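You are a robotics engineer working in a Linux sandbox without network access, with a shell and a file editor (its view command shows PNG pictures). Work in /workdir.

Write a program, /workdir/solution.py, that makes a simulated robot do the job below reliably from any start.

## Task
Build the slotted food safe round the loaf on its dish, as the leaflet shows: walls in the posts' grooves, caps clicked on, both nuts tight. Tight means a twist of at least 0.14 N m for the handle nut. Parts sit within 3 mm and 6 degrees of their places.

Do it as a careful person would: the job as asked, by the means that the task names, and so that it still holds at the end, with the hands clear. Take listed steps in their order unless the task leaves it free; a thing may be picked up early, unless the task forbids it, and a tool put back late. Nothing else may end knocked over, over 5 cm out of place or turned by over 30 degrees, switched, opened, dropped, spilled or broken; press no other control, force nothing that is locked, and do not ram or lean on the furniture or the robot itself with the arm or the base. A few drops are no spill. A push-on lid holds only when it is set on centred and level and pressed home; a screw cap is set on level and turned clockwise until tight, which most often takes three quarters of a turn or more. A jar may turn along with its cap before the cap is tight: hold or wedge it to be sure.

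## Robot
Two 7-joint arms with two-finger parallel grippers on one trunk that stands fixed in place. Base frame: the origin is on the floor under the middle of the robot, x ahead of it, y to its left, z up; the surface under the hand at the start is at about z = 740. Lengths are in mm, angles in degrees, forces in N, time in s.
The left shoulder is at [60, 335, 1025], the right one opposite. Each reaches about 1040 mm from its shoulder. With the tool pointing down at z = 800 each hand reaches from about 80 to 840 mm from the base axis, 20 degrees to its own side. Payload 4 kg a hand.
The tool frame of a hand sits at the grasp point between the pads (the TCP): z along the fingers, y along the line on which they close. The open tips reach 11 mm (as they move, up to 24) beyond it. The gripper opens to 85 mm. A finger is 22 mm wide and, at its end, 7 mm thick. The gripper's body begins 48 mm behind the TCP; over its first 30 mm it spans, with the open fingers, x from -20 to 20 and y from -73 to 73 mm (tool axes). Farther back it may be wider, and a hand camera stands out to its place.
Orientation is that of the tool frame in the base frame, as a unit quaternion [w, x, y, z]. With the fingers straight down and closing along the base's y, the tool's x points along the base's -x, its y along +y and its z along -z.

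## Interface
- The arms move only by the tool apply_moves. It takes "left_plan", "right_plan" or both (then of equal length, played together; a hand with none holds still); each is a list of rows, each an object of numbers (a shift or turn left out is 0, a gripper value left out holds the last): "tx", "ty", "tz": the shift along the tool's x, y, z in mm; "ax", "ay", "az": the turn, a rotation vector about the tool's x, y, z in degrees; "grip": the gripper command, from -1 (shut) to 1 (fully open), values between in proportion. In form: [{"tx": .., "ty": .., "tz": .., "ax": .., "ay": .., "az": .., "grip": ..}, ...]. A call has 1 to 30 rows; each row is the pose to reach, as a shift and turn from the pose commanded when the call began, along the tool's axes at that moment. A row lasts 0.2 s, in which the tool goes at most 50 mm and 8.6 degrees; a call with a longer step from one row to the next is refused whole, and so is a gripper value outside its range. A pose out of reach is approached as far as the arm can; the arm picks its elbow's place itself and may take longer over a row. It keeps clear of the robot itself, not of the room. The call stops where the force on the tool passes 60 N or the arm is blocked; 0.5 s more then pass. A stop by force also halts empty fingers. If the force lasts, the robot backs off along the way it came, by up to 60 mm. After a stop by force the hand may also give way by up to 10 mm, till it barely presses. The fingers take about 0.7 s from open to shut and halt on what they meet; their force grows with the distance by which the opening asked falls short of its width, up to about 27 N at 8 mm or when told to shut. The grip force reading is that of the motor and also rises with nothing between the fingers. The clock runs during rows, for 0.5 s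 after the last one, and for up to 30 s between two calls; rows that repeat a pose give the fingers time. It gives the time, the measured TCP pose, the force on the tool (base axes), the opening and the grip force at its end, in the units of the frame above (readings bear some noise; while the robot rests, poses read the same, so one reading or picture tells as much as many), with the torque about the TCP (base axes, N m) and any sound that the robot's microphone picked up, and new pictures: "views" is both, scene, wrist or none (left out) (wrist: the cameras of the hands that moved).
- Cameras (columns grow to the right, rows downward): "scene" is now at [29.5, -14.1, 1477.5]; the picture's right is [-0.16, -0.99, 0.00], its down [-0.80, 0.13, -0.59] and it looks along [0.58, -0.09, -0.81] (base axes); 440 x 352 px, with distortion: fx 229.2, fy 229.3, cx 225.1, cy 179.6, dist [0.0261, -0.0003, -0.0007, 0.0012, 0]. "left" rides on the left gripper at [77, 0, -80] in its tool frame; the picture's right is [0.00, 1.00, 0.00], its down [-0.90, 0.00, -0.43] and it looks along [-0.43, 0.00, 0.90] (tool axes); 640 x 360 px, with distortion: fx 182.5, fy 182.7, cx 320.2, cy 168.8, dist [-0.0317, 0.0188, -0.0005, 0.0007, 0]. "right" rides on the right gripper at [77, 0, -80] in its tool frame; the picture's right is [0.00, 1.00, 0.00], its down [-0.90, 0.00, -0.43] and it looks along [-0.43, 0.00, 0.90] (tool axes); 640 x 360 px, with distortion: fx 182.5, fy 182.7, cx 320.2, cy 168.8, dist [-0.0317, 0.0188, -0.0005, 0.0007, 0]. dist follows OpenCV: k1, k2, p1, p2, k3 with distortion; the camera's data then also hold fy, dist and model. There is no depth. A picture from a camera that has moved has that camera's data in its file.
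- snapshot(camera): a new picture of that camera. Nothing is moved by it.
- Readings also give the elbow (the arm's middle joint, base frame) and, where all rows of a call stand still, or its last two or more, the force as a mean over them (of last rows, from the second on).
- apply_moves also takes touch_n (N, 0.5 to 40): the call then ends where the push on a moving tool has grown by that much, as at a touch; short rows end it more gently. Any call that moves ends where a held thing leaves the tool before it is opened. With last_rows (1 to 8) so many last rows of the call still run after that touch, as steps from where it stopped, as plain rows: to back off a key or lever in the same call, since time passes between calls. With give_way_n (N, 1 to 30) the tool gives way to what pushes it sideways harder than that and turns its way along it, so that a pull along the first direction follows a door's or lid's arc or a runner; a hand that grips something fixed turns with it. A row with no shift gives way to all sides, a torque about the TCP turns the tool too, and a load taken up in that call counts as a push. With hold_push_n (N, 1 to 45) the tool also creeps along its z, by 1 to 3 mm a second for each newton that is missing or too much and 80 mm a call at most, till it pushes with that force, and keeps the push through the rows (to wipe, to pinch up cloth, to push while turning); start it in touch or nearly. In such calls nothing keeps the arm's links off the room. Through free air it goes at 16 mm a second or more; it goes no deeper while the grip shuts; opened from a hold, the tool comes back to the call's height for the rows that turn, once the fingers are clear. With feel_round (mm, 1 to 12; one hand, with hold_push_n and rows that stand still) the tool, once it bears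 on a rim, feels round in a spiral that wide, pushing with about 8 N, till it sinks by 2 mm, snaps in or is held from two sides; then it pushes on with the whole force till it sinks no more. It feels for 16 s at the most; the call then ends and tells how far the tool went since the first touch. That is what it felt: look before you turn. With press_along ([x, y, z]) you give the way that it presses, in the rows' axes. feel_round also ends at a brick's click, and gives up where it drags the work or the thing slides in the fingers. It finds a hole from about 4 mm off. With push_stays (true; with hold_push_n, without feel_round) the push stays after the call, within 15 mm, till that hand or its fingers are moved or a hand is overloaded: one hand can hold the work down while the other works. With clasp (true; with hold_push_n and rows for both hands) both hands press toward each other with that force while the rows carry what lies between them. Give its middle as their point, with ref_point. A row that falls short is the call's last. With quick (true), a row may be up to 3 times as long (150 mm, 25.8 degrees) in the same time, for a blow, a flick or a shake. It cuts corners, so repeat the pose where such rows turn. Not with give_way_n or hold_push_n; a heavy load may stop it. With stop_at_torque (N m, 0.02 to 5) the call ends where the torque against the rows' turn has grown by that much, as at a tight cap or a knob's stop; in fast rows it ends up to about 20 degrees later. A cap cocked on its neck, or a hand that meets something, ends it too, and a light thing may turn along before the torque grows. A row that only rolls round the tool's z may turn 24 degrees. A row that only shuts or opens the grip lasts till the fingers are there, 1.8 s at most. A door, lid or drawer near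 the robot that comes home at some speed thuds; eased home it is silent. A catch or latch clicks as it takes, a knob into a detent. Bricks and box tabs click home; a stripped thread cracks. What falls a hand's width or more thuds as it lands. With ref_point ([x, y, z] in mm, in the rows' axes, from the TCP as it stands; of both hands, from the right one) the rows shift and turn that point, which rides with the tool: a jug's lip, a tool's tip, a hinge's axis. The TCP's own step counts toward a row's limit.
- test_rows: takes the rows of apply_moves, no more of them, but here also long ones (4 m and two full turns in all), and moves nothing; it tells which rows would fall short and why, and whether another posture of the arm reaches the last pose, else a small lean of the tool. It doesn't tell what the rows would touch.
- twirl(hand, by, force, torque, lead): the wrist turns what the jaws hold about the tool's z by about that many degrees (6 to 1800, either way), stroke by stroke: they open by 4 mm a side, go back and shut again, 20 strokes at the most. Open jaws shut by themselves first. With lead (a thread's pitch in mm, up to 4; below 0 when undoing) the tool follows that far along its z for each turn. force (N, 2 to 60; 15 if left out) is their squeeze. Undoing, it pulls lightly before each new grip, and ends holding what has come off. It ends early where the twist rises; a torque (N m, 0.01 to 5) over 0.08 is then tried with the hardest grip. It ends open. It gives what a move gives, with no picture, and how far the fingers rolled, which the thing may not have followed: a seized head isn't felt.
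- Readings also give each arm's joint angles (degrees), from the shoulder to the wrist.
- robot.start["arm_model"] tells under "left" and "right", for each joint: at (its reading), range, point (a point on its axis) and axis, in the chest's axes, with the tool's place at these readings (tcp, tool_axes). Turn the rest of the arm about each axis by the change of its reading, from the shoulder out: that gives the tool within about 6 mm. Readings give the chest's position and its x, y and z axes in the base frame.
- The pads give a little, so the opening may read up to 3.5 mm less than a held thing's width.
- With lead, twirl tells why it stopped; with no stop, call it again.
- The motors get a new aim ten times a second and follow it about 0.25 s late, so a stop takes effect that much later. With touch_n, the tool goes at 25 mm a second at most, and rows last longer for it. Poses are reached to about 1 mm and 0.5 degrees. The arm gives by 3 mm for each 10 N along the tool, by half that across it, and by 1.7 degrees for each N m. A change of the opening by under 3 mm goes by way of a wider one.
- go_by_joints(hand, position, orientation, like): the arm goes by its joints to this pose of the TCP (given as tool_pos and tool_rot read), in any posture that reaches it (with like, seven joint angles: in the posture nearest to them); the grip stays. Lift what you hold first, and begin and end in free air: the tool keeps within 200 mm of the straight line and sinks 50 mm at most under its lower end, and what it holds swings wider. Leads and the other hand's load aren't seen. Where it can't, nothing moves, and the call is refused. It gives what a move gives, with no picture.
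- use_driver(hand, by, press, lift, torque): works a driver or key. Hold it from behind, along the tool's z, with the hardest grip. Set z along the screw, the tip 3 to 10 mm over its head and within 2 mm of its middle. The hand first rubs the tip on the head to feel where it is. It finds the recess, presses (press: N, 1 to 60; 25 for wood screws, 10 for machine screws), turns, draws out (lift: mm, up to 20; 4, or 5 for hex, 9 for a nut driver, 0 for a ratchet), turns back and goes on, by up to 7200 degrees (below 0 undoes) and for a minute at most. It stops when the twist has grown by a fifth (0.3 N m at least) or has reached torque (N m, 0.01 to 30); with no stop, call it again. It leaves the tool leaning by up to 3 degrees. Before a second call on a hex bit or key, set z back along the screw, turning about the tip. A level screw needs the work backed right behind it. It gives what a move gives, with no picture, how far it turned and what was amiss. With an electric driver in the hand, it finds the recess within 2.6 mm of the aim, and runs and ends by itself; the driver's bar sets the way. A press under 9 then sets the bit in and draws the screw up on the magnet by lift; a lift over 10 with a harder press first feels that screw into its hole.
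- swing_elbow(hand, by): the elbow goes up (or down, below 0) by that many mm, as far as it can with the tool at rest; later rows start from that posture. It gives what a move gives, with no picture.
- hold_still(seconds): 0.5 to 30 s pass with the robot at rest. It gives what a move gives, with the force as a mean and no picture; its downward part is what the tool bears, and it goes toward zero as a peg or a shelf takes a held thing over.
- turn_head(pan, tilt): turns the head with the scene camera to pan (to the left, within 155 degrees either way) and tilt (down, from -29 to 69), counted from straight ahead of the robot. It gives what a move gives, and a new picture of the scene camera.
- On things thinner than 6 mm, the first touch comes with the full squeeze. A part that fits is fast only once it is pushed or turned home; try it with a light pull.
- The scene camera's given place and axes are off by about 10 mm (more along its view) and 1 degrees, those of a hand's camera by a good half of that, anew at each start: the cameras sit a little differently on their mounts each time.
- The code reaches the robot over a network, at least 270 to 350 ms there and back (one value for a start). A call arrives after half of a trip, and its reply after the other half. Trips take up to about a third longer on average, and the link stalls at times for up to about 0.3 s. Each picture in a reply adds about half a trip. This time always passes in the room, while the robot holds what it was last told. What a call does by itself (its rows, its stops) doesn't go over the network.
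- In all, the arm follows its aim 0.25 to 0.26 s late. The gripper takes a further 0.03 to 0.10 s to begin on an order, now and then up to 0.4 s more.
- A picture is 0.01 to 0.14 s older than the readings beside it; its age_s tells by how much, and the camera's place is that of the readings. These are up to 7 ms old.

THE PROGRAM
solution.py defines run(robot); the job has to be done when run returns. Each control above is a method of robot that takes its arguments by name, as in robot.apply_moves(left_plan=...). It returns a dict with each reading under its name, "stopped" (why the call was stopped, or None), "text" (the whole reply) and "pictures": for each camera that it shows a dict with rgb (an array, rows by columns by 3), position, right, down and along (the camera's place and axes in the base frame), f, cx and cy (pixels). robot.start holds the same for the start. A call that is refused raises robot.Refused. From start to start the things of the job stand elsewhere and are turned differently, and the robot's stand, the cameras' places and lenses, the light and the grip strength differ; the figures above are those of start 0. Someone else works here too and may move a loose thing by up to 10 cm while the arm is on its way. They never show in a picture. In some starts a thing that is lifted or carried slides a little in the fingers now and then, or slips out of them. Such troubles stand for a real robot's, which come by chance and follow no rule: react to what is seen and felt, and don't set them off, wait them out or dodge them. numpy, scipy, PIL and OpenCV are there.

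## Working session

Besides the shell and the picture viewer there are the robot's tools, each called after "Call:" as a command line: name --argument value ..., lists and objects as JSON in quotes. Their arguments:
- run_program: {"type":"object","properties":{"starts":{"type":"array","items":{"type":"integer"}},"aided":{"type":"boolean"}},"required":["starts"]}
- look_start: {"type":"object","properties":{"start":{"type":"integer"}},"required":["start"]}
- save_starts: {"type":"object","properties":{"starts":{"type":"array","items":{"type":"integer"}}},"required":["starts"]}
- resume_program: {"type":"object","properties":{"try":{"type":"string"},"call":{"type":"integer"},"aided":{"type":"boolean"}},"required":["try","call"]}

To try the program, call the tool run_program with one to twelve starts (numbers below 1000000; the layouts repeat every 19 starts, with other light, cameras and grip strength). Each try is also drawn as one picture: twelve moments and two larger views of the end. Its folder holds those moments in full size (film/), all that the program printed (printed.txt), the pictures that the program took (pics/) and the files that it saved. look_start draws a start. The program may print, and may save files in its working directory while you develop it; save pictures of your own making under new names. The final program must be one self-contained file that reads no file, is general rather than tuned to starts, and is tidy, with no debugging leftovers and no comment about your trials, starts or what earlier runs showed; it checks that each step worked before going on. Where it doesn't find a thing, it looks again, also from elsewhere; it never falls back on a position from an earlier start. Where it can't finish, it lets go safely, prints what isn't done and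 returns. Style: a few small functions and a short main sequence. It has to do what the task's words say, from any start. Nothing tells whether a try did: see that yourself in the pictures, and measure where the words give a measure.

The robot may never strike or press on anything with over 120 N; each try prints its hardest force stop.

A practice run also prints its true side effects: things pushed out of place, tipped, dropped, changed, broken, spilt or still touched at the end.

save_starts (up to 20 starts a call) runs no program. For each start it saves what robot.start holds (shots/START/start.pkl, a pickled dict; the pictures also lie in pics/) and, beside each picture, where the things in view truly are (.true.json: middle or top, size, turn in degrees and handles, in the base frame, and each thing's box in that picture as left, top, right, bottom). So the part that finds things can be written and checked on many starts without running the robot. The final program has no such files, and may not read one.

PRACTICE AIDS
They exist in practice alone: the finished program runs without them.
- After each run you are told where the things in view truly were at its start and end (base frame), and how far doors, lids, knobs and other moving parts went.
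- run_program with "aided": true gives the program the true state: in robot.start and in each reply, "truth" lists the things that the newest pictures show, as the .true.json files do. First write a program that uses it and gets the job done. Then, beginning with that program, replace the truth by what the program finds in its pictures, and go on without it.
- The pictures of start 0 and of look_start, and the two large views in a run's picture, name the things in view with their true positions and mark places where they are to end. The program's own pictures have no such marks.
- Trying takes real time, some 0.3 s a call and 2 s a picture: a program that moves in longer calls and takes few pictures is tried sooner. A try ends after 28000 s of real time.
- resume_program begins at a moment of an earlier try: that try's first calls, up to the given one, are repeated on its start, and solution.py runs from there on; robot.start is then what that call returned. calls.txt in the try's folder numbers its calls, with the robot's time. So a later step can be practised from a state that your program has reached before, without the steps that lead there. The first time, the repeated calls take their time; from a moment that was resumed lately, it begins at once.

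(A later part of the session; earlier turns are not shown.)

```bash
cd /workdir && cat dev/c_vision.py
```

```text
# ---------------------------------------------------------------- pictures

HAND_CAMERA = pose((77, 0, -80), (0, -25.48, 0)) @ pose(turn=(0, 0, 90))


def ramp(value, low, high):
    return np.clip((value - low) / (high - low), 0, 1).astype(np.float32)


def sample(image, uv):
    uv = np.asarray(uv, np.float32)
    return cv2.remap(image, uv[..., 0], uv[..., 1], cv2.INTER_LINEAR, borderMode=cv2.BORDER_REPLICATE)


class Camera:
    """What has been learnt of a camera: how it sits on its mount, and its colour cast."""

    def __init__(self):
        self.mount = np.eye(4)
        self.cast = np.zeros(2)


class Shot:
    def __init__(self, picture, camera):
        self.camera = camera
        self.rgb = picture['rgb'].astype(np.float32)
        u, _, v = np.linalg.svd(np.array([picture['right'], picture['down'], picture['along']], float).T)
        self.given = pose(picture['position'])
        self.given[:3, :3] = u @ v
        self.focal = np.array([picture['f'], picture.get('fy', picture['f'])])
        self.centre = np.array([picture['cx'], picture['cy']])
        self.dist = np.array(picture.get('dist', np.zeros(5)), float)
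        self.tool = self.given @ inv(HAND_CAMERA)
        self.things = []            # what is known to stand about

    @property
    def place(self):
        return self.given @ self.camera.mount

    def project(self, points, place=None):
        q = carry(inv(self.place if place is None else place), points)
        xy = np.clip(q[..., :2] / np.maximum(q[..., 2:], 1.0), -4, 4)
        x, y = xy[..., 0], xy[..., 1]
        k1, k2, p1, p2, k3 = self.dist
        r = x * x + y * y
        g = 1 + r * (k1 + r * (k2 + r * k3))
        bent = np.stack([x * g + 2 * p1 * x * y + p2 * (r + 2 * x * x), y * g + p1 * (r + 2 * y * y) + 2 * p2 * x * y], -1)
        return bent * self.focal + self.centre

    def inside(self, uv, margin=1):
        return ((uv >= margin) & (uv <= np.array(self.rgb.shape[1::-1]) - 1 - margin)).all(-1)

    @cached_property
    def ratios(self):
        log = np.log(cv2.GaussianBlur(self.rgb, (0, 0), 0.6) + 8)
        return log[..., [0, 2]] - log[..., [1]]

    def likeness(self, colour):
        """How much each pixel is of a colour, from 0 to 1."""
        red, blue = np.moveaxis(self.ratios - self.camera.cast, -1, 0)
        level = self.rgb.max(-1)
        if colour == 'green':
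            return ramp(-red - blue, 0.3, 0.75) * ramp(-red, 0.02, 0.2)
        if colour == 'yellow':
            return ramp(-blue - 1.2 * np.maximum(red - 0.2, 0), 0.55, 1.1) * ramp(red, -0.15, 0.0)
        if colour == 'dark':
            return 1 - ramp(level, 40, 150)
        if colour == 'brown':
            return ramp(red + 0.6 * blue, 0.04, 0.1) * ramp(red, 0.15, 0.3)
        if colour == 'wood':
            return ramp(red, 0.05, 0.15) * ramp(-blue, 0.2, 0.32)
        pale = ramp(blue, -0.36, -0.15) * ramp(red, -0.35, -0.2) * ramp(level, 40, 110)
        if colour == 'rim':
            return pale * ramp(cv2.morphologyEx(np.log(self.rgb.min(-1) + 20), cv2.MORPH_TOPHAT, np.ones((7, 7))), 0.05, 0.4)
        return pale * (0.3 + 0.7 * np.maximum(ramp(red + blue, -0.135, -0.075), ramp(level, 225, 245)))

    def shows(self, points, kind, T):
        """Which points of a part are not hidden by other things."""
        others = [thing for thing in self.things if thing.kind is not kind or norm((thing.at - T)[:3, 3]) > 15]
        return ~np.any([np.zeros(len(points), bool)] + [thing.hides(self.place[:3, 3], carry(T, points)) for thing in others], 0)

    def cover(self, parts):
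        """The pixels that these parts hide."""
        mask = np.zeros(self.rgb.shape[:2], np.uint8)
        for part in parts:
            for cloud in [np.vstack(part.kind.pieces)] if part.kind.pieces else []:
                points = carry(part.at, cloud)
                points = points[carry(inv(self.place), points)[:, 2] > 30]
                if len(points) > 2:
                    cv2.fillConvexPoly(mask, cv2.convexHull(self.project(points).round().astype(np.int32)), 1)
        return cv2.dilate(mask, np.ones((5, 5)))


# ---------------------------------------------------------------- fitting outlines

def outline(shot, cloud, T):
    """Points (in the part's frame) along the outline of a convex piece, with their pixels and outward normals."""
    q = carry(inv(shot.place) @ T, cloud)
    if q[:, 2].min() < 10:
        return np.zeros((0, 3)), np.zeros((0, 2)), np.zeros((0, 2))
    plane = q[:, :2] / q[:, 2:] * shot.focal
    hull = cv2.convexHull(plane.astype(np.float32), returnPoints=False).ravel()
    hull = np.r_[hull, hull[0]]
    run = np.r_[0, np.cumsum(np.linalg.norm(np.diff(plane[hull], axis=0), axis=1) + 1e-9)]
    at = np.linspace(0, run[-1], int(np.clip(run[-1] / 2, 12, 300)), endpoint=False) + 0.01
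    side = np.clip(np.searchsorted(run, at) - 1, 0, len(hull) - 2)
    share = ((at - run[side]) / (run[side + 1] - run[side]))[:, None]
    a, b = cloud[hull[side]], cloud[hull[side + 1]]
    points = a + (b - a) * share
    uv = shot.project(carry(T, points))
    along = shot.project(carry(T, points + (b - a) * 0.01)) - uv
    normal = np.c_[along[:, 1], -along[:, 0]] / (np.linalg.norm(along, axis=1, keepdims=True) + 1e-12)
    keep = shot.inside(uv, 3)
    return points[keep], uv[keep], normal[keep]


def find_edges(shot, likeness, uv, normal, reach):
    """How far along each normal the part ends, and whether such an edge is there at all.

    Within a short reach, a sharp edge also counts where the same colour goes on behind it."""
    t = np.arange(-reach - 3, reach + 3.01, 0.5)
    line = uv[:, None] + normal[:, None] * t[:, None]
    like, rgb = sample(likeness, line), sample(shot.rgb, line)
    inner, outer = (like[:, :-12] + like[:, 2:-10]) / 2, (like[:, 10:-2] + like[:, 12:]) / 2
    slope = cv2.GaussianBlur(np.linalg.norm(rgb[:, 2:] - rgb[:, :-2], axis=2), (5, 1), 1.0)
    before, here, after = slope[:, 4:-6], slope[:, 5:-5], slope[:, 6:-4]
    step = np.maximum(inner - outer, 0.35 * np.minimum(inner, outer) * (here > 7) * (reach <= 3))
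    merit = step * np.sqrt(here) * (here >= before) * (here > after) * (1 - 0.3 * (t[6:-6] / reach) ** 2)
    k = (np.arange(len(uv)), merit.argmax(1))
    shift = 0.25 * (before[k] - after[k]) / np.minimum(before[k] - 2 * here[k] + after[k], -1e-6)
    return t[6:-6][k[1]] + shift, (merit[k] > 0) & (step[k] > 0.25)


def match(shot, likeness, kind, T, reach):
    """Outline points of a part that meet an edge in the picture, and how many were looked for."""
    traces = [(*outline(shot, cloud, T), sign) for clouds, sign in ((kind.pieces, 1), (kind.holes, -1)) for cloud in clouds]
    points, uv, normal = map(np.concatenate, zip(*[(points, uv, normal * sign) for points, uv, normal, sign in traces]))
    seen = shot.shows(points, kind, T) | (kind is PADS)
    points, uv, normal = points[seen], uv[seen], normal[seen]
    offset, good = find_edges(shot, likeness, uv, normal, reach) if seen.any() else (np.zeros(0), seen[seen])
    return (points[good], (uv + normal * offset[:, None])[good], normal[good]), len(points)


def tamed(miss, scale):
    """Misses as they count in a sum of squares: large ones hardly more than small ones."""
    return np.sign(miss) * scale * np.sqrt(np.log1p((miss / scale) ** 2))


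def fit(shots, kind, T, spread, reaches=(8, 5, 3, 2, 1.5), frame=None, camera=None):
    """Pose of a part whose outline best meets the pictures' edges, and the share of the outline that does.

    spread tells how far the pose may be off along and about each axis of frame (the part's own, if left out).
    With camera, that camera's mount is fitted too, with the help of the open pads in its pictures."""
    frame = T if frame is None else frame
    views = [(shot, shot.likeness(kind.colour), kind, None) for shot in shots]
    pads = [(shot, shot.likeness(PADS.colour), PADS, shot.tool) for shot in shots if camera]
    scale = np.r_[spread, (10, 10, 10, 1, 1, 1) if camera else np.zeros(6), 0.3]
    free = scale > 0
    mount = camera.mount if camera else None

    def unpack(x):
        full = np.zeros(13)
        full[free] = x * scale[free]
        if camera:
            camera.mount = mount @ pose(full[6:9], full[9:12])
        return frame @ pose(full[:3], full[3:6]) @ inv(frame) @ T, full[12]

    def misses(x):
        part, swell = unpack(x)
        return np.concatenate([((shot.project(carry(part if at is None else at, points)) - uv) * normal).sum(1)
                               + swell * (at is None) for shot, at, ((points, uv, normal), _) in matches])

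    x = np.zeros(free.sum())
    for reach in reaches:
        part = unpack(x)[0]
        matches = [(shot, at, match(shot, like, what, part if at is None else at, reach))
                   for shot, like, what, at in views + (pads if reach < 6 else [])]
        trust = min(1.0, np.sqrt(30 * len(matches) / (len(misses(x)) + 1)))
        x = least_squares(lambda y: np.r_[trust * tamed(misses(y), max(reach / 4, 0.4)), 0.5 * y], x, max_nfev=8).x
    share = (np.abs(misses(x)) < 0.8).sum() / max(sum(count for _, _, (_, count) in matches), 1)
    return unpack(x)[0], float(share)


def quarter_turned(shots, kind, T):
    """Of the four quarter turns of a square part, the one at which its marks lie on dark places."""
    turns, dark = [T @ flat((0, 0, 0), yaw) for yaw in (0, 90, 180, 270)], np.zeros(4)
    for shot in shots:
        pits = cv2.morphologyEx(np.log(shot.rgb[..., 1] + 20), cv2.MORPH_BLACKHAT, np.ones((9, 9)))
        uv = np.array([shot.project(carry(turn, kind.marks)) for turn in turns])
        if shot.inside(uv).all():
            dark += sample(pits, uv).mean(1)
    return turns[dark.argmax()]


def best_views(shots, kind, T, known, count=5):
    """The nearest pictures in which neither the hand nor a known thing hides the part."""
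    corners = carry(T, np.vstack(kind.pieces))[None]

    def worth(shot):
        uv, free = shot.project(corners), cv2.blur(shot.rgb.max(-1), (7, 7)) * (1 - shot.cover(known))
        return (shot.inside(uv, 4) & (sample(free, uv) > 50)).mean() ** 2 / norm((shot.place - T)[:3, 3])
    return sorted(shots, key=worth)[-count:]


# ---------------------------------------------------------------- maps of the table

class Chart:
    """A level grid over the table, onto which pictures are laid."""

    def __init__(self, centre, half, step):
        self.step = step
        self.xy = np.stack(np.meshgrid(*[c + np.arange(-h, h + step / 2, step) for c, h in zip(centre[:2], half)], indexing='ij'), -1)

    def lay(self, shot, image, z):
        """The picture's values at height z, and where the picture shows that place."""
        uv = shot.project(np.dstack([self.xy, np.full(self.xy.shape[:2], z)]))
        return sample(image, uv), shot.inside(uv)

    def point(self, index):
        return self.xy[0, 0] + self.step * np.asarray(index, float)

    def agreed(self, shots, colour, z, known=()):
        """The share of the pictures that show the colour there, of those in which nothing known hides the place."""
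        votes = 0
        for shot in shots:
            like = shot.likeness(colour)
            free = 1 - shot.cover(known)
            both, seen = self.lay(shot, np.dstack([like, np.maximum(like, ramp(shot.rgb.max(-1), 50, 80))]) * free[..., None], z)
            votes = votes + both * seen[..., None]
        return votes[..., 0] / (votes[..., 1] + 0.5)

    def stencil(self, patch, yaw, open_back):
        """Weights that give the mean inside a patch less the mean round it."""
        _, _, length, width, rim = patch
        count = int((np.hypot(length, width) / 2 + 2 * rim) / self.step) + 2
        axis = np.arange(-count, count + 1) * self.step
        local = np.dstack(np.meshgrid(axis, axis, indexing='ij')) @ flat((0, 0, 0), yaw)[:2, :2]
        out = (np.abs(local) - (length / 2, width / 2)).max(-1)
        inner = ramp(-out, -1, 1)
        outer = ramp(out, 1, 3) * (out < rim + 3) * (local[..., 1] < (width / 2 if open_back else np.inf))
        return inner / inner.sum() - outer / outer.sum()

    def search(self, shots, kind, known):
        """The places that look most like the part, best first, as (score, pose)."""
        layers = [self.agreed(shots, colour, BOARD + z, known) for colour, z, *_ in kind.patches]
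        best, turn = np.zeros(self.xy.shape[:2], np.float32), np.zeros(self.xy.shape[:2])
        for yaw in np.arange(-120, -60, 2) if kind in (LEAFLET, PLANK) else np.arange(0, 180, min(30, 400 / kind.size[0])):
            score = np.min([cv2.filter2D(layer, -1, self.stencil(patch, yaw, kind is LEAFLET))
                            for layer, patch in zip(layers, kind.patches)], 0)
            turn[score > best], best = yaw, np.maximum(best, score)
        while best.max() > 0.12:
            index = np.unravel_index(best.argmax(), best.shape)
            T = flat((*self.xy[index], BOARD), turn[index])
            yield float(best[index]), T
            local = np.abs((self.xy - T[:2, 3]) @ T[:2, :2])
            best[(local < np.multiply(kind.size[:2], 0.9) + 6).all(-1)] = 0


def rough_base(shots):
    return next(Chart((550, 0), (350, 500), 4).search(shots, BASE, []))[1]


def gauge(shots, base):
    """Learns a hand camera's colour cast from the table and its mount from the base. Gives the base's pose."""
    camera = shots[0].camera
    plate, table = Chart(base[:3, 3], (60, 60), 8), Chart(base[:3, 3], (260, 520), 8)
    for chart, z, colour, within in ((plate, BOARD + PLATE, (-0.66, -0.40), 9), (table, TABLE, (-0.08, -0.09), 0.07)):
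        laid = [chart.lay(shot, np.dstack([shot.ratios - colour, shot.rgb.max(-1)]), z) for shot in shots]
        casts = np.concatenate([values[seen & (values[..., 2] > 70), :2] for values, seen in laid])
        camera.cast = np.median(casts[np.abs(casts - camera.cast).max(1) < within], 0)
    return fit(shots, BASE, base, BASE.loose, (24, 16, 8, 5, 3, 2, 1.5, 1.5), camera=camera)[0]


def detect(shots, kind, count, chart, known):
    """Up to count parts of a kind, apart from the known ones."""
    found, start = [], {LEAFLET: pose((0, -12, -8), (-27, 0, 0)), PLANK: pose((TABLE - BOARD) * UP)}.get(kind, np.eye(4))
    for score, T in itertools.islice(chart.search(shots, kind, known), count):
        views = shots if kind in (LEAFLET, PLANK) else best_views(shots, kind, T, known)
        T, share = fit(views, kind, T @ start, kind.loose)
        found.append(Part(kind, quarter_turned(views, kind, T) if kind.marks else T))
    return found
```

```bash
cd /workdir && cat dev/e_arm.py dev/f_cell.py
```

```text
# ---------------------------------------------------------------- the arms

UPPER, FORE, WRIST, FAR, NEAR = 420.8, 314.3, 309.0, 722.0, 265.0


@cache
def hand_points(opening):
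    """Points on the skin of the hand, its camera and the wrist, in the tool frame."""
    return np.vstack([block(low, high, 8 if high[2] > -15 else 13) for low, high in hand(opening).boxes]
                     + [block((50, -25, -110), (105, 25, -62), 13)] + [ring(46, -z, corners=12) for z in range(75, 360, 25)])


def line(a, b, step=45.0, twist=0.0):
    """Poses from a to b, one a row. twist is the turn about the upright on the way, which may pass half a turn."""
    rest = turn_of(inv(flat((0, 0, 0), twist) @ a) @ b)
    rows = int(max(1, np.ceil(norm(b[:3, 3] - a[:3, 3]) / step), np.ceil((abs(twist) + norm(rest)) / 8)))
    poses = [flat((0, 0, 0), twist * f) @ a @ pose(turn=rest * f) for f in np.arange(1, rows + 1) / rows]
    for i, T in enumerate(poses):
        T[:3, 3] = a[:3, 3] + (b - a)[:3, 3] * (i + 1) / rows
    return poses


class Arm:
    def __init__(self, cell, side):
        start = cell.robot.start
        self.cell, self.side, self.sign = cell, side, 1 if side == 'left' else -1
        self.shoulder = np.add(start['chest position'], start['arm_model'][side]['point'][1])
        self.home = pointing_down((330, 600 * self.sign, 1030), 100 * self.sign)
        self.camera, self.bias = Camera(), np.zeros(3)
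        self.miss = np.zeros(3)     # by how much the tool happened to miss its last aim
        self.held, self.in_hand = None, None

    def read(self, name):
        return np.array(self.cell.state[f'{self.side}_{name}'], float)

    @property
    def tool(self):
        T = pose(self.read('tool_pos') + self.bias)
        T[:3, :3] = Rotation.from_quat(np.roll(self.read('tool_rot'), -1)).as_matrix()
        return T

    @property
    def opening(self):
        return float(self.read('opening'))

    @property
    def parked(self):
        return gap(self.tool, self.home) < 30

    def stretch(self, T):
        """From the shoulder to the wrist."""
        return T[..., :3, 3] - WRIST * T[..., :3, 2] - self.shoulder

    def wrist(self, T):
        """With the elbow up: how far the wrist is swivelled and bent, and its roll, which cannot pass 0."""
        v, y, z = self.stretch(T), T[..., :3, 1], T[..., :3, 2]
        span, side = np.linalg.norm(v, axis=-1, keepdims=True), np.cross(UP, v)
        side /= np.linalg.norm(side, axis=-1, keepdims=True)
        dip = np.arccos(np.clip((FORE ** 2 + span ** 2 - UPPER ** 2) / (2 * FORE * span), -1, 1))
        forearm = v * np.cos(dip) + np.cross(side, v) * np.sin(dip)
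        axis = np.cross(forearm, z)
        return between(axis, side), between(forearm, z), np.degrees(np.arctan2((np.cross(y, axis) * z).sum(-1), (axis * y).sum(-1))) % 360

    def twist(self, T):
        """The tool's yaw, counted so that it runs without a jump over the range of the last joint."""
        x, y, _ = self.stretch(T)
        return np.degrees(np.arctan2(y, x)) + self.wrist(T)[2]

    def strain(self, T):
        """0 for an easy pose, 1 at the limit of what the arm can do."""
        span, (swivel, bend, roll) = np.linalg.norm(self.stretch(T), axis=-1), self.wrist(T)
        return np.maximum(0, 1 + np.max([(span - FAR) / 70, (NEAR - span) / 50, (swivel - 85) / 30, (bend - 110) / 10, (25 - bend) / 20,
                                         (abs(roll - 180) - 158) / 25], 0))

    def within_reach(self, T):
        """The pose, shifted level toward or away from the shoulder as far as needed."""
        v = self.stretch(T)
        low, high = np.sqrt(np.maximum(np.square([NEAR, FAR]) - v[2] ** 2, 0))
        return moved(T, np.r_[v[:2] * (np.clip(norm(v[:2]), low, high) / norm(v[:2]) - 1), 0])

    def rows(self, steps, opening=None, **options):
        """One call, with its rows given as steps in the tool frame. Tells whether it was stopped."""
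        plan = [dict(zip(('tx', 'ty', 'tz', 'ax', 'ay', 'az'), map(float, np.r_[T[:3, 3], turn_of(T)]))) for T in steps]
        if opening is not None:
            plan = [dict(row, grip=float(np.clip(opening / 42.6 - 1, -1, 1))) for row in plan]
        aim = moved(self.tool, -self.miss) @ steps[-1]
        self.cell.state = self.cell.robot.apply_moves(**{f'{self.side}_plan': plan}, **options)
        miss = (self.tool - aim)[:3, 3]
        self.miss = miss / 2 if norm(miss) < 1.5 else np.zeros(3)
        return bool(self.cell.state['stopped'])

    def jaws(self, opening):
        self.rows([np.eye(4)], opening)

    def follow(self, poses, opening=None, **options):
        """Goes through poses of the base frame. Tells whether it was stopped."""
        while poses:
            here = inv(moved(self.tool, -self.miss))
            steps = list(itertools.takewhile(lambda T: norm(turn_of(T)) < 165, (here @ T for T in poses[:30])))
            lead = line(np.eye(4), steps[0], 49)[:-1]
            steps = (lead + steps)[:30]
            poses = poses[len(steps) - len(lead):]
            if self.rows(steps, opening, **options):
                return True
        return False

    def go(self, goal, step=20.0, opening=None, **options):
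        """Goes straight to the goal. Tells whether it was stopped."""
        return self.follow(line(self.tool, goal, step), opening, **options)

    def look(self):
        shot = Shot(self.cell.robot.snapshot(camera=self.side)['pictures'][self.side], self.camera)
        self.bias += 0.2 * (shot.tool - self.tool)[:3, 3]
        if self.held:
            self.held.at = shot.tool @ self.in_hand
        shot.things = [Part(part.kind, part.at) for part in self.cell.parts] + [Part(hand(round(self.opening)), shot.tool)]
        return shot

    def skin(self, opening):
        """Points on the hand and on what it holds, in the tool frame."""
        points = hand_points(round(opening))
        return np.r_[points, carry(self.in_hand, self.held.kind.skin)] if self.held else points

    def route(self, goal, opening):
        """Up, across and down to the goal, as low as leaves room all the way across."""
        start, skin, best = self.tool, self.skin(max(opening or 0, self.opening)), None
        twist = self.twist(goal) - self.twist(start)
        ends = min(self.cell.room([T], skin) for T in (start, goal))
        for height in max(start[2, 3], goal[2, 3]) + np.arange(0, 300, 20):
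            a, b = (raised(T, height - T[2, 3]) for T in (start, goal))
            a, b = (T if np.allclose(T, end) else self.within_reach(T) for T, end in ((a, start), (b, goal)))
            across = [self.within_reach(T) for T in line(a, b, 15, twist)[:-1]] + [b]
            room = min(self.cell.room([a] + across, skin), self.cell.room(line(start, a, 15) + line(b, goal, 15), skin) + 30 - ends)
            if best is None or room > best[0] + 1:
                best = room, [start, a] + [self.within_reach(T) for T in line(a, b, 40, twist)[:-1]] + [b, b, goal]
            if room >= 25:
                break
        return [T for a, b in zip(best[1], best[1][1:]) for T in line(a, b)]

    def travel(self, goal, opening=None):
        self.cell.other(self).park()
        if self.follow(self.route(goal, opening) + [goal], opening) or norm((self.tool - goal)[:3, 3]) > 8:
            raise Trouble(f'the {self.side} hand did not get through: {self.cell.state["stopped"]}')

    def park(self):
        if not self.parked:
            self.follow(self.route(self.home, None))

    def unwind(self):
        """Goes home by the joints, into the posture with the elbow up."""
        try:
            self.cell.state = self.cell.robot.go_by_joints(
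                hand=self.side, position=self.home[:3, 3].tolist(), like=[-45, 15, -10, 95, 0, 70, 120],
                orientation=np.roll(Rotation.from_matrix(self.home[:3, :3]).as_quat(), 1).tolist())
        except self.cell.robot.Refused:
            self.park()


# ---------------------------------------------------------------- the work place

class Cell:
    def __init__(self, robot):
        self.robot, self.state = robot, robot.start
        self.arms = [Arm(self, 'right'), Arm(self, 'left')]
        self.parts, self.board, self.base = [], None, None

    def other(self, arm):
        return self.arms[arm is self.arms[0]]

    def loose(self, kind):
        return [part for part in self.parts if part.kind is kind and not part.fitted]

    def near(self, cloud, within, but=()):
        """The distances from the points to the things that may be within so much of them."""
        low, high, held = cloud.min(0), cloud.max(0), [arm.held for arm in self.arms]
        return [part.distance(cloud) for part in self.parts if part not in but and part not in held
                and norm(part.at[:3, 3] - np.clip(part.at[:3, 3], low, high)) < norm(part.kind.size * np.array([0.5, 0.5, 1])) + within]

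    def room(self, poses, points, but=()):
        """The least distance from points riding on these poses to anything that stands about."""
        cloud = np.concatenate([carry(T, points) for T in poses])
        return min([60.0, cloud[:, 2].min() - BOARD] + self.near(cloud, 60, but))

    def ground(self, point):
        """The height of the surface under a point."""
        return BOARD if self.board.distance(np.array([[*point[:2], BOARD - 5]])) < 0 else TABLE

    def views(self, arm, centre):
        """Pictures of the arm's half of the table, from high and low and from opposite sides."""
        shots = []
        for x, y, z, yaw in ((-200, 330, 1130, 30), (-200, 110, 1130, 15), (-80, 20, 1020, 15), (-10, 10, 1010, 100),
                             (100, 130, 1130, 180), (100, 380, 1130, 180)):
            T = pointing_down((centre[0] + x, centre[1] + y * arm.sign, z), yaw * arm.sign) @ pose(-HAND_CAMERA[:3, 3])
            arm.travel(arm.within_reach(T), 85)
            shots.append(arm.look())
        return shots

    def survey(self):
        rough = rough_base([Shot(picture, Camera()) for picture in self.state['pictures'].values()])
        for arm in self.arms[::-1]:
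            arm.unwind()
        self.take_stock(rough, [self.views(arm, rough[:2, 3]) for arm in self.arms])

    def take_stock(self, rough, series):
        shots = sum(series, [])
        bases = [gauge(own, rough) for own in series]
        self.base = quarter_turned(shots, BASE, fit(shots, BASE, bases[0], BASE.loose, (2, 1.5))[0])
        centre = self.base[:2, 3]
        self.parts = [Part(BASE, self.base, True)] + [Part(ROD, self.base @ flat((x, y, 0)), True) for x, y in CORNERS]
        self.board, = detect(shots, PLANK, 1, Chart(centre, (400, 650), 5), self.parts)
        self.parts += detect(shots, LEAFLET, 1, Chart(centre + (200, 0), (130, 550), 2), self.parts)
        for kind, count in KIT.items():
            self.parts += detect(shots, kind, count, Chart(centre - (20, 0), (320, 600), 2), self.parts)
        self.parts += [Part(STANDS[part.kind.name], flat(part.at[:3, 3], yaw_of(part.at))) for part in self.parts if part.kind.name in STANDS]

    def shift_safe(self, base):
        for part in self.parts:
            if part.fitted:
                part.at = base @ inv(self.base) @ part.at
        self.base = base
```

```bash
cd /workdir && cat dev/g_plan.py dev/h_steps.py dev/harness.py dev/x2.py build.py short.sh
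```

```text
# ---------------------------------------------------------------- choosing hand and grip

@dataclass(eq=False)
class Grip:
    tool: np.ndarray                # in the part's frame
    width: float
    cost: float

    @property
    def gape(self):
        return self.width + (18 if self.width > 40 else 13)


def grip_set(point, width, depth, turns, leans, tilts=(0,), aside=(0,)):
    """Grips on a point, with the tips so much past it: round the part, leaning about the closing line, tilted across it."""
    return [Grip(flat((0, 0, 0), turn) @ pose(point, (tilt, 0, 0)) @ pointing_down((0, 0, 0), yaw, lean) @ pose((x, 0, depth - tip(width))),
                 width, min(abs(lean), 45) / 50 + abs(tilt) / 30 + abs(x) / 3)
            for turn, tilt, yaw, lean, x in itertools.product(turns, tilts, (0, 180), leans, aside)]


LEANS, ROUND = (0, -10, 10, -20, 20, -30, 30, -45), range(0, 180, 15)
GRIPS = {DISH: grip_set((0, 39.5, 11), 4, 5, (0, 180), (0, -10, 10)),
         LOAF: grip_set((0, 0, 26), 52, 9, (0,), LEANS),
         POST: grip_set((0, 0, 70), 20, 15, (0, 90), LEANS),
         WALL: grip_set((0, 0, 73), 3, 13, (0,), LEANS),
         ROOF: grip_set((0, 0, 11), 14, 4.5, (0,), (0, -10, 10)),
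         CAP: grip_set((0, 0, 9), 17, 5, ROUND, (0, -12, 12, -24, 24)),
         HANDLE: grip_set((0, 0, 45), 12, 11, (0,), LEANS, (0, -15, 15, -30, 30)),
         NUT: grip_set((0, 0, 7), 20.5, 4.5, ROUND, (0,))}
ENTRY = {DISH: 4, LOAF: 14, POST: ROD_TOP - PLATE, WALL: 85, ROOF: 13, CAP: 9, HANDLE: 18, NUT: 12}


@dataclass
class Move:
    cost: float
    part: Part = None
    arm: Arm = None
    grip: Grip = None
    goal: np.ndarray = None


class Planner:
    """Weighs moves for the things as they stand now."""

    def __init__(self, cell):
        self.cell, self.known = cell, {}

    def crowding(self, T, grip, part):
        """How tight it is for the open hand at a pose and on its way up from there; infinite where it does not fit."""
        key = (T.round(2) + 0).tobytes(), grip.gape, part
            cloud = np.concatenate([carry(raised(T, height), hand_points(round(grip.gape))) for height in (0, 12, 25, 45)])
            sunk = cloud[cloud[:, 2] < BOARD + 0.5]
            distances = np.array(self.cell.near(cloud, 15, [part]) + [self.cell.board.distance(sunk) if len(sunk) else 15])
            fits = min(distances.min(), cloud[:, 2].min() - TABLE + 0.5) > 1
            self.known[key] = 2 * (np.maximum(1 - distances / 15, 0) ** 2).sum() if fits else np.inf

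    def effort(self, tools, lift):
        """What it costs each arm to be at these poses and so much above them."""
        strain = np.array([np.maximum(arm.strain(tools), arm.strain(raised(tools, lift))) for arm in self.cell.arms])
        return np.where((strain < 1) & (tools[..., 2, 2] < -0.45), 2 * strain ** 2, np.inf)

    def best(self, part, grips, goals, lift):
        """The cheapest move of a part to any of the goals."""
        tools = np.array([grip.tool for grip in grips])
        takes, puts = part.at @ tools[None], np.array(goals)[:, None] @ tools
        bounds = self.effort(takes, 45) + self.effort(puts, lift) + [grip.cost for grip in grips]
        best = Move(np.inf, part)
        for a, g, j in zip(*np.unravel_index(np.argsort(bounds, axis=None), bounds.shape)):
            if bounds[a, g, j] >= best.cost:
                break
            cost = bounds[a, g, j] + self.crowding(takes[0, j], grips[j], part)
            cost += self.crowding(puts[g, j], grips[j], None) if cost < best.cost else 0
            if cost < best.cost:
                best = Move(cost, part, self.cell.arms[a], grips[j], goals[g])
        return best

    def fitting(self, part, place):
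        kind = part.kind
        goals = [self.cell.base @ place @ flat((0, 0, 0), turn) for turn in np.arange(0, 360, kind.period or 15)]
        return self.best(part, GRIPS[kind], goals, ENTRY[kind] + 15)

    def next_move(self, kind, places):
        """The move of a part to a place of the safe that leaves the other parts a way too."""
        moves = [[self.fitting(part, place) for part in self.cell.loose(kind)] for place in places]
        pairs = zip(*linear_sum_assignment([[min(move.cost, 99) for move in row] for row in moves]))
        return min((moves[i][j] for i, j in pairs), key=lambda move: move.cost + 0.3 * (move.arm is None or move.arm.parked))


# ---------------------------------------------------------------- taking and putting

PLACES = {DISH: [flat((0, 0, PLATE))],
          LOAF: [flat((0, 0, PLATE + 3))],
          POST: [flat((x, y, PLATE), 180 + 90 * i) for i, (x, y) in enumerate(CORNERS)],
          WALL: [flat((0, 0, 0), 90 * i) @ flat((0, PITCH, PLATE)) for i in range(4)],
          ROOF: [flat((0, 0, PLATE + 85))],
          CAP: [flat((x, y, PLATE + 89)) for x, y in CORNERS],
          HANDLE: [flat((0, 0, PLATE + 89))],
          NUT: [flat((x, 0, PLATE + 95)) for x in (-STUD, STUD)]}


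CLOSE = (3, 2, 1.5)


def take(cell, move):
    arm, part, grip = move.arm, move.part, move.grip
    arm.travel(raised(part.at @ grip.tool, 45), grip.gape)
    shot = arm.look()
    part.at, share = fit([shot], part.kind, part.at, np.minimum(part.kind.loose, (3, 3, 0.3, 2, 2, 10)))
    goal = part.at @ grip.tool
    poses = line(arm.tool, raised(goal, 25), 5)
    if arm.follow(poses + line(poses[-1], goal, 5) + [goal], touch_n=6):
        raise Trouble(f'the fingers met something at the {part.kind.name}')
    arm.jaws(grip.width - 4 if part.kind is LOAF else 0)
    if abs(arm.opening - grip.width + 1) > 3:
        raise Trouble(f'the fingers missed the {part.kind.name}')
    arm.held, arm.in_hand = part, moved(inv(grip.tool), (inv(arm.tool) @ goal)[:3, 3] * (1, 0, 1))
    arm.go(raised(arm.tool, 40), 14)


def look_in_hand(arm):
    shot = arm.look()
    T, share = fit([shot], arm.held.kind, arm.held.at, (2, 0.3, 0.7, 3 if arm.held.kind is HANDLE else 0.3, 2, 0.3), frame=shot.tool)
    arm.in_hand = inv(shot.tool) @ T
    return shot


def track_safe(cell, shot):
    roofs = [part for part in cell.parts if part.kind is ROOF and part.fitted]
    guide = (roofs + cell.parts)[0]
    T, share = fit([shot], guide.kind, guide.at, (1, 1, 0, 0, 0, 0.4), CLOSE)
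    cell.shift_safe(T @ inv(guide.at) @ cell.base)


def lower(arm, goal, entry):
    """Lowers the hand toward the goal till it touches. Tells how far above the goal that is."""
    height, heights = (arm.tool - goal)[2, 3], []
    while height > -4:
        height -= 2 if height < 7 or height > entry - 6 else 5
        heights.append(height)
    arm.follow([raised(goal, height) for height in heights], touch_n=6)
    return (arm.tool - goal)[2, 3]


def feel(arm, push, width):
    arm.rows([np.eye(4)] * 3, hold_push_n=push, feel_round=width, press_along=(-arm.tool[2, :3]).tolist())


def put(cell, move):
    arm, part = move.arm, move.part
    entry, place = ENTRY[part.kind], inv(cell.base) @ move.goal
    arm.travel(raised(move.goal @ inv(arm.in_hand), entry + 15))
    track_safe(cell, look_in_hand(arm))
    goal = cell.base @ place @ inv(arm.in_hand)
    arm.follow(line(arm.tool, raised(goal, entry + 8), 10) + [raised(goal, entry + 4)] * 2)
    height = lower(arm, goal, entry)
    log('HEIGHT', height, 'off', (arm.tool - goal)[:2, 3])
    if height > {CAP: 5, NUT: 99}.get(part.kind, 2.5):
        feel(arm, 10, 3)
        log('FELT', (arm.tool - goal)[:3, 3])
        height = (arm.tool - goal)[2, 3]
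        if height > 3:
            height = lower(arm, moved(goal, (*(arm.tool - goal)[:2, 3], 0)), 0)
    if part.kind is CAP:
        height = press(arm, goal)
    if part.kind is NUT:
        height = screw(arm, goal)
    if height > 2.5:
        raise Trouble(f'the {part.kind.name} stands {height:.1f} mm too high')
    part.at, part.fitted, arm.held = cell.base @ place, True, None
    arm.follow([arm.tool] + line(arm.tool, raised(arm.tool, 45), 15), move.grip.gape)
    shot = arm.look()
    track_safe(cell, shot)
    fit([shot], part.kind, part.at, (2, 2, 0.5, 0.5, 0.5, 3) if part.kind in (LOAF, DISH) else (0.4, 0.4, 2, 0.3, 0.3, 0.5), CLOSE)


def vacant(cell, kind):
    return [place for place in PLACES[kind]
            if not any(part.kind is kind and part.fitted and gap(part.at, cell.base @ place) < 10 for part in cell.parts)]


# ================================================================ development harness
import pickle, base64, time, traceback
np.set_printoptions(precision=2, suppress=True, linewidth=200)
KINDS = {k.name: k for k in [BASE, LEAFLET, PLANK, ROD, *STANDS.values(), *KIT]}
LOG = []
def log(*a):
    LOG.append(' '.join(f'{x:.2f}' if isinstance(x, float) else str(x) for x in a))
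def vec(T): return np.r_[T[:3, 3], turn_of(T)]
class Spy:
    def __init__(s, robot, n=0): s.r, s.n, s.pics, s.cell = robot, n, [], None
    def __getattr__(s, name):
        f = getattr(s.r, name)
        if not callable(f) or name == 'Refused': return f
        def g(**k):
            r = f(**k); s.n += 1
            if name == 'snapshot':
                log(f'#{s.n} look', k['camera'])
                s.pics.append((s.n, k['camera'], r['pictures'][k['camera']], r.get('truth'), dump(s.cell) if s.cell else None))
                return r
            side = k.get('hand') or ('left' if 'left_plan' in k else 'right')
            o = {a: b for a, b in k.items() if not a.endswith('_plan') and a not in ('hand', 'position', 'orientation', 'like')}
            rows = k.get(side + '_plan')
            if side + '_tool_pos' in r:
                log(f'#{s.n} t{r["time_s"]:.0f}', name[:5], side[0], len(rows) if rows else '', o or '', np.array(r[side + '_tool_pos']), 'F', np.array(r[side + '_force']),
                    'M', np.array(r[side + '_wrist_torque']), 'op', r[side + '_opening'], r[side + '_grasp_force'], (r['stopped'] or '').replace('the force on the tool changed by as much as was asked; the commanded pose now lies on the row\'s line, as far along as the tool got', 'TOUCH'),
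                    *[f'{a}={r[a]}' for a in r if a not in STD and not a.startswith(('left', 'right', 'stopped'))])
            if name not in ('apply_moves', 'go_by_joints') or 'feel_round' in k: log('   TEXT', ' | '.join(l for l in r['text'].split('\n') if not l.startswith(('left_', 'right_', 'chest', 'head', 'time_s'))))
            return r
        return g
STD = {'stopped', 'text', 'time_s', 'chest position', 'chest axes', 'head pan, tilt', 'pictures', 'truth'}
_fit = fit
def fit(shots, kind, T, *a, **k):
    R, share = _fit(shots, kind, T, *a, **k)
    if len(shots) < 4: log('   fit', kind.name, 'share', share, 'shift', (R - T)[:3, 3], 'turn', turn_of(R @ inv(T)), 'at', R[:3, 3], 'yaw', yaw_of(R))
    return R, share
def plain(cell, v):
    if isinstance(v, Part): return ('part', cell.parts.index(v)) if v in cell.parts else ('newpart', {**v.__dict__, 'kind': v.kind.name})
    if isinstance(v, Camera): return ('camera', dict(v.__dict__))
    return ('v', v)
def dump(cell):
    return pickle.dumps(dict(parts=[{**p.__dict__, 'kind': p.kind.name} for p in cell.parts], n=cell.robot.n,
        cell={a: plain(cell, b) for a, b in cell.__dict__.items() if a not in ('robot', 'state', 'arms', 'parts')},
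        arms=[{a: plain(cell, b) for a, b in arm.__dict__.items() if a != 'cell'} for arm in cell.arms]))
def restore(robot, blob):
    d = pickle.loads(blob); cell = Cell.__new__(Cell); cell.robot, cell.state = robot, robot.start
    mk = lambda p: Part(**{**p, 'kind': KINDS[p['kind']]})
    cell.parts = [mk(p) for p in d['parts']]
    def un(t):
        if t[0] == 'part': return cell.parts[t[1]]
        if t[0] == 'newpart': return mk(t[1])
        if t[0] == 'camera':
            c = Camera(); c.__dict__.update(t[1]); return c
        return t[1]
    cell.__dict__.update({a: un(b) for a, b in d['cell'].items()})
    cell.arms = []
    for a in d['arms']:
        arm = Arm.__new__(Arm); arm.cell = cell; arm.__dict__.update({x: un(y) for x, y in a.items()}); cell.arms.append(arm)
    robot.n = d['n']
    return cell
CKS = {}
def ck(cell, tag):
    CKS[cell.robot.n] = (tag, dump(cell)); log('== CK', cell.robot.n, tag, f'wall {time.time() - T0:.0f} cpu {time.process_time():.0f}')
def run(robot):
    global T0
    T0 = time.time(); spy = Spy(robot)
    cell = restore(spy, base64.b64decode(CK)) if CK else Cell(spy)
    spy.cell = cell
    try: experiment(cell)
    except Exception as e:
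        log(traceback.format_exc()); print('EXC', repr(e))
    finally:
        ck(cell, 'end')
        open('log.txt', 'w').write('\n'.join(LOG) + '\n'); pickle.dump(CKS, open('ck.pkl', 'wb')); pickle.dump(spy.pics, open('pics.pkl', 'wb'))
def press(arm, goal):
    for push in (12, 20, 30, 40):
        arm.follow(line(arm.tool, raised(arm.tool, -14), 2), touch_n=push)
        log('PRESS', push, (arm.tool - goal)[:3, 3])
        if 'click' in arm.cell.state['text'] or (arm.tool - goal)[2, 3] < -3: break
    return 0
NUTS=[]
def screw(arm, goal):
    cell=arm.cell; ck(cell,'nut on'); arm.look(); NUTS.append(1)
    I=np.eye(4); R=lambda a: pose(turn=(0,0,a))
    arm.rows([I,R(-20),R(-40)],29); arm.jaws(0)
    for k in range(14):
        if len(NUTS)==1:
            stop=arm.rows([R(a) for a in np.arange(10,81,10)],hold_push_n=4,stop_at_torque=0.17)
        else:
            cell.state=cell.robot.twirl(hand=arm.side,by=80,force=30,torque=0.17,lead=1.5); stop=cell.state['stopped']
        turned=turn_of(inv(goal)@arm.tool)[2]
        log('STROKE',k,turned,(arm.tool-goal)[:3,3])
        if k%4==0: arm.look()
        if stop or turned<25: break
        arm.rows([I]+[R(-(turned+40)*f) for f in (.25,.5,.75,1)],29)
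        if len(NUTS)==1: arm.jaws(0)
    arm.look()
    return 0
def anchor(arm):
    T=arm.tool
    arm.cell.state=arm.cell.robot.go_by_joints(hand=arm.side,position=arm.read('tool_pos').tolist(),orientation=arm.read('tool_rot').tolist(),like=arm.read('joint angles').tolist())
def experiment(cell):
    if not CK:
        cell.survey()
        for p in cell.parts:
            if p.kind in (CAP,NUT): p.at=flat((*p.at[:2,3],cell.ground(p.at[:3,3])))
            if p.kind in (POST,WALL,DISH,ROOF): p.at[2,3]=BOARD
        ck(cell,'survey')
    for kind in PLACES:
        while vacant(cell,kind):
            m=Planner(cell).next_move(kind,vacant(cell,kind))
            log('MOVE',kind.name,m.arm.side,m.cost,vec(m.part.at),'->',vec(inv(cell.base)@m.goal),'grip',m.grip.cost)
            take(cell,m); put(cell,m)
            try: anchor(m.arm)
            except cell.robot.Refused as e: log('anchor refused',e)
            ck(cell,kind.name)
import sys,glob,pickle,base64
# build.py EXPERIMENT [RUN CALL]
src=''.join(open(f).read() for f in sorted(glob.glob('/workdir/dev/[a-h]_*.py')))
if sys.argv[1]!='final':
    ck=None
    if len(sys.argv)>2:
        tag,blob=pickle.load(open(f'/workdir/runs/{sys.argv[2]}/ck.pkl','rb'))[int(sys.argv[3])]; ck=base64.b64encode(blob).decode(); print('from',tag)
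    src+=open('/workdir/dev/harness.py').read()+f'CK = {ck!r}\n'+open(f'/workdir/dev/{sys.argv[1]}.py').read()
compile(src,'s','exec'); open('/workdir/solution.py','w').write(src)
#!/bin/bash
# short.sh RUN : the log without plain moves
sed -e 's/ M \[[^]]*\]//' -e 's/stopped in row \([0-9]*\) ([a-z]* hand): TOUCH/TOUCH@\1/' -e "s/{'touch_n': /{t/" -e 's/  */ /g' -e 's/\[ /[/g' -e 's/ \]/]/g' /workdir/runs/$1/log.txt | grep -v -E '^#[0-9]+ look' | cut -c1-${2:-260}
```

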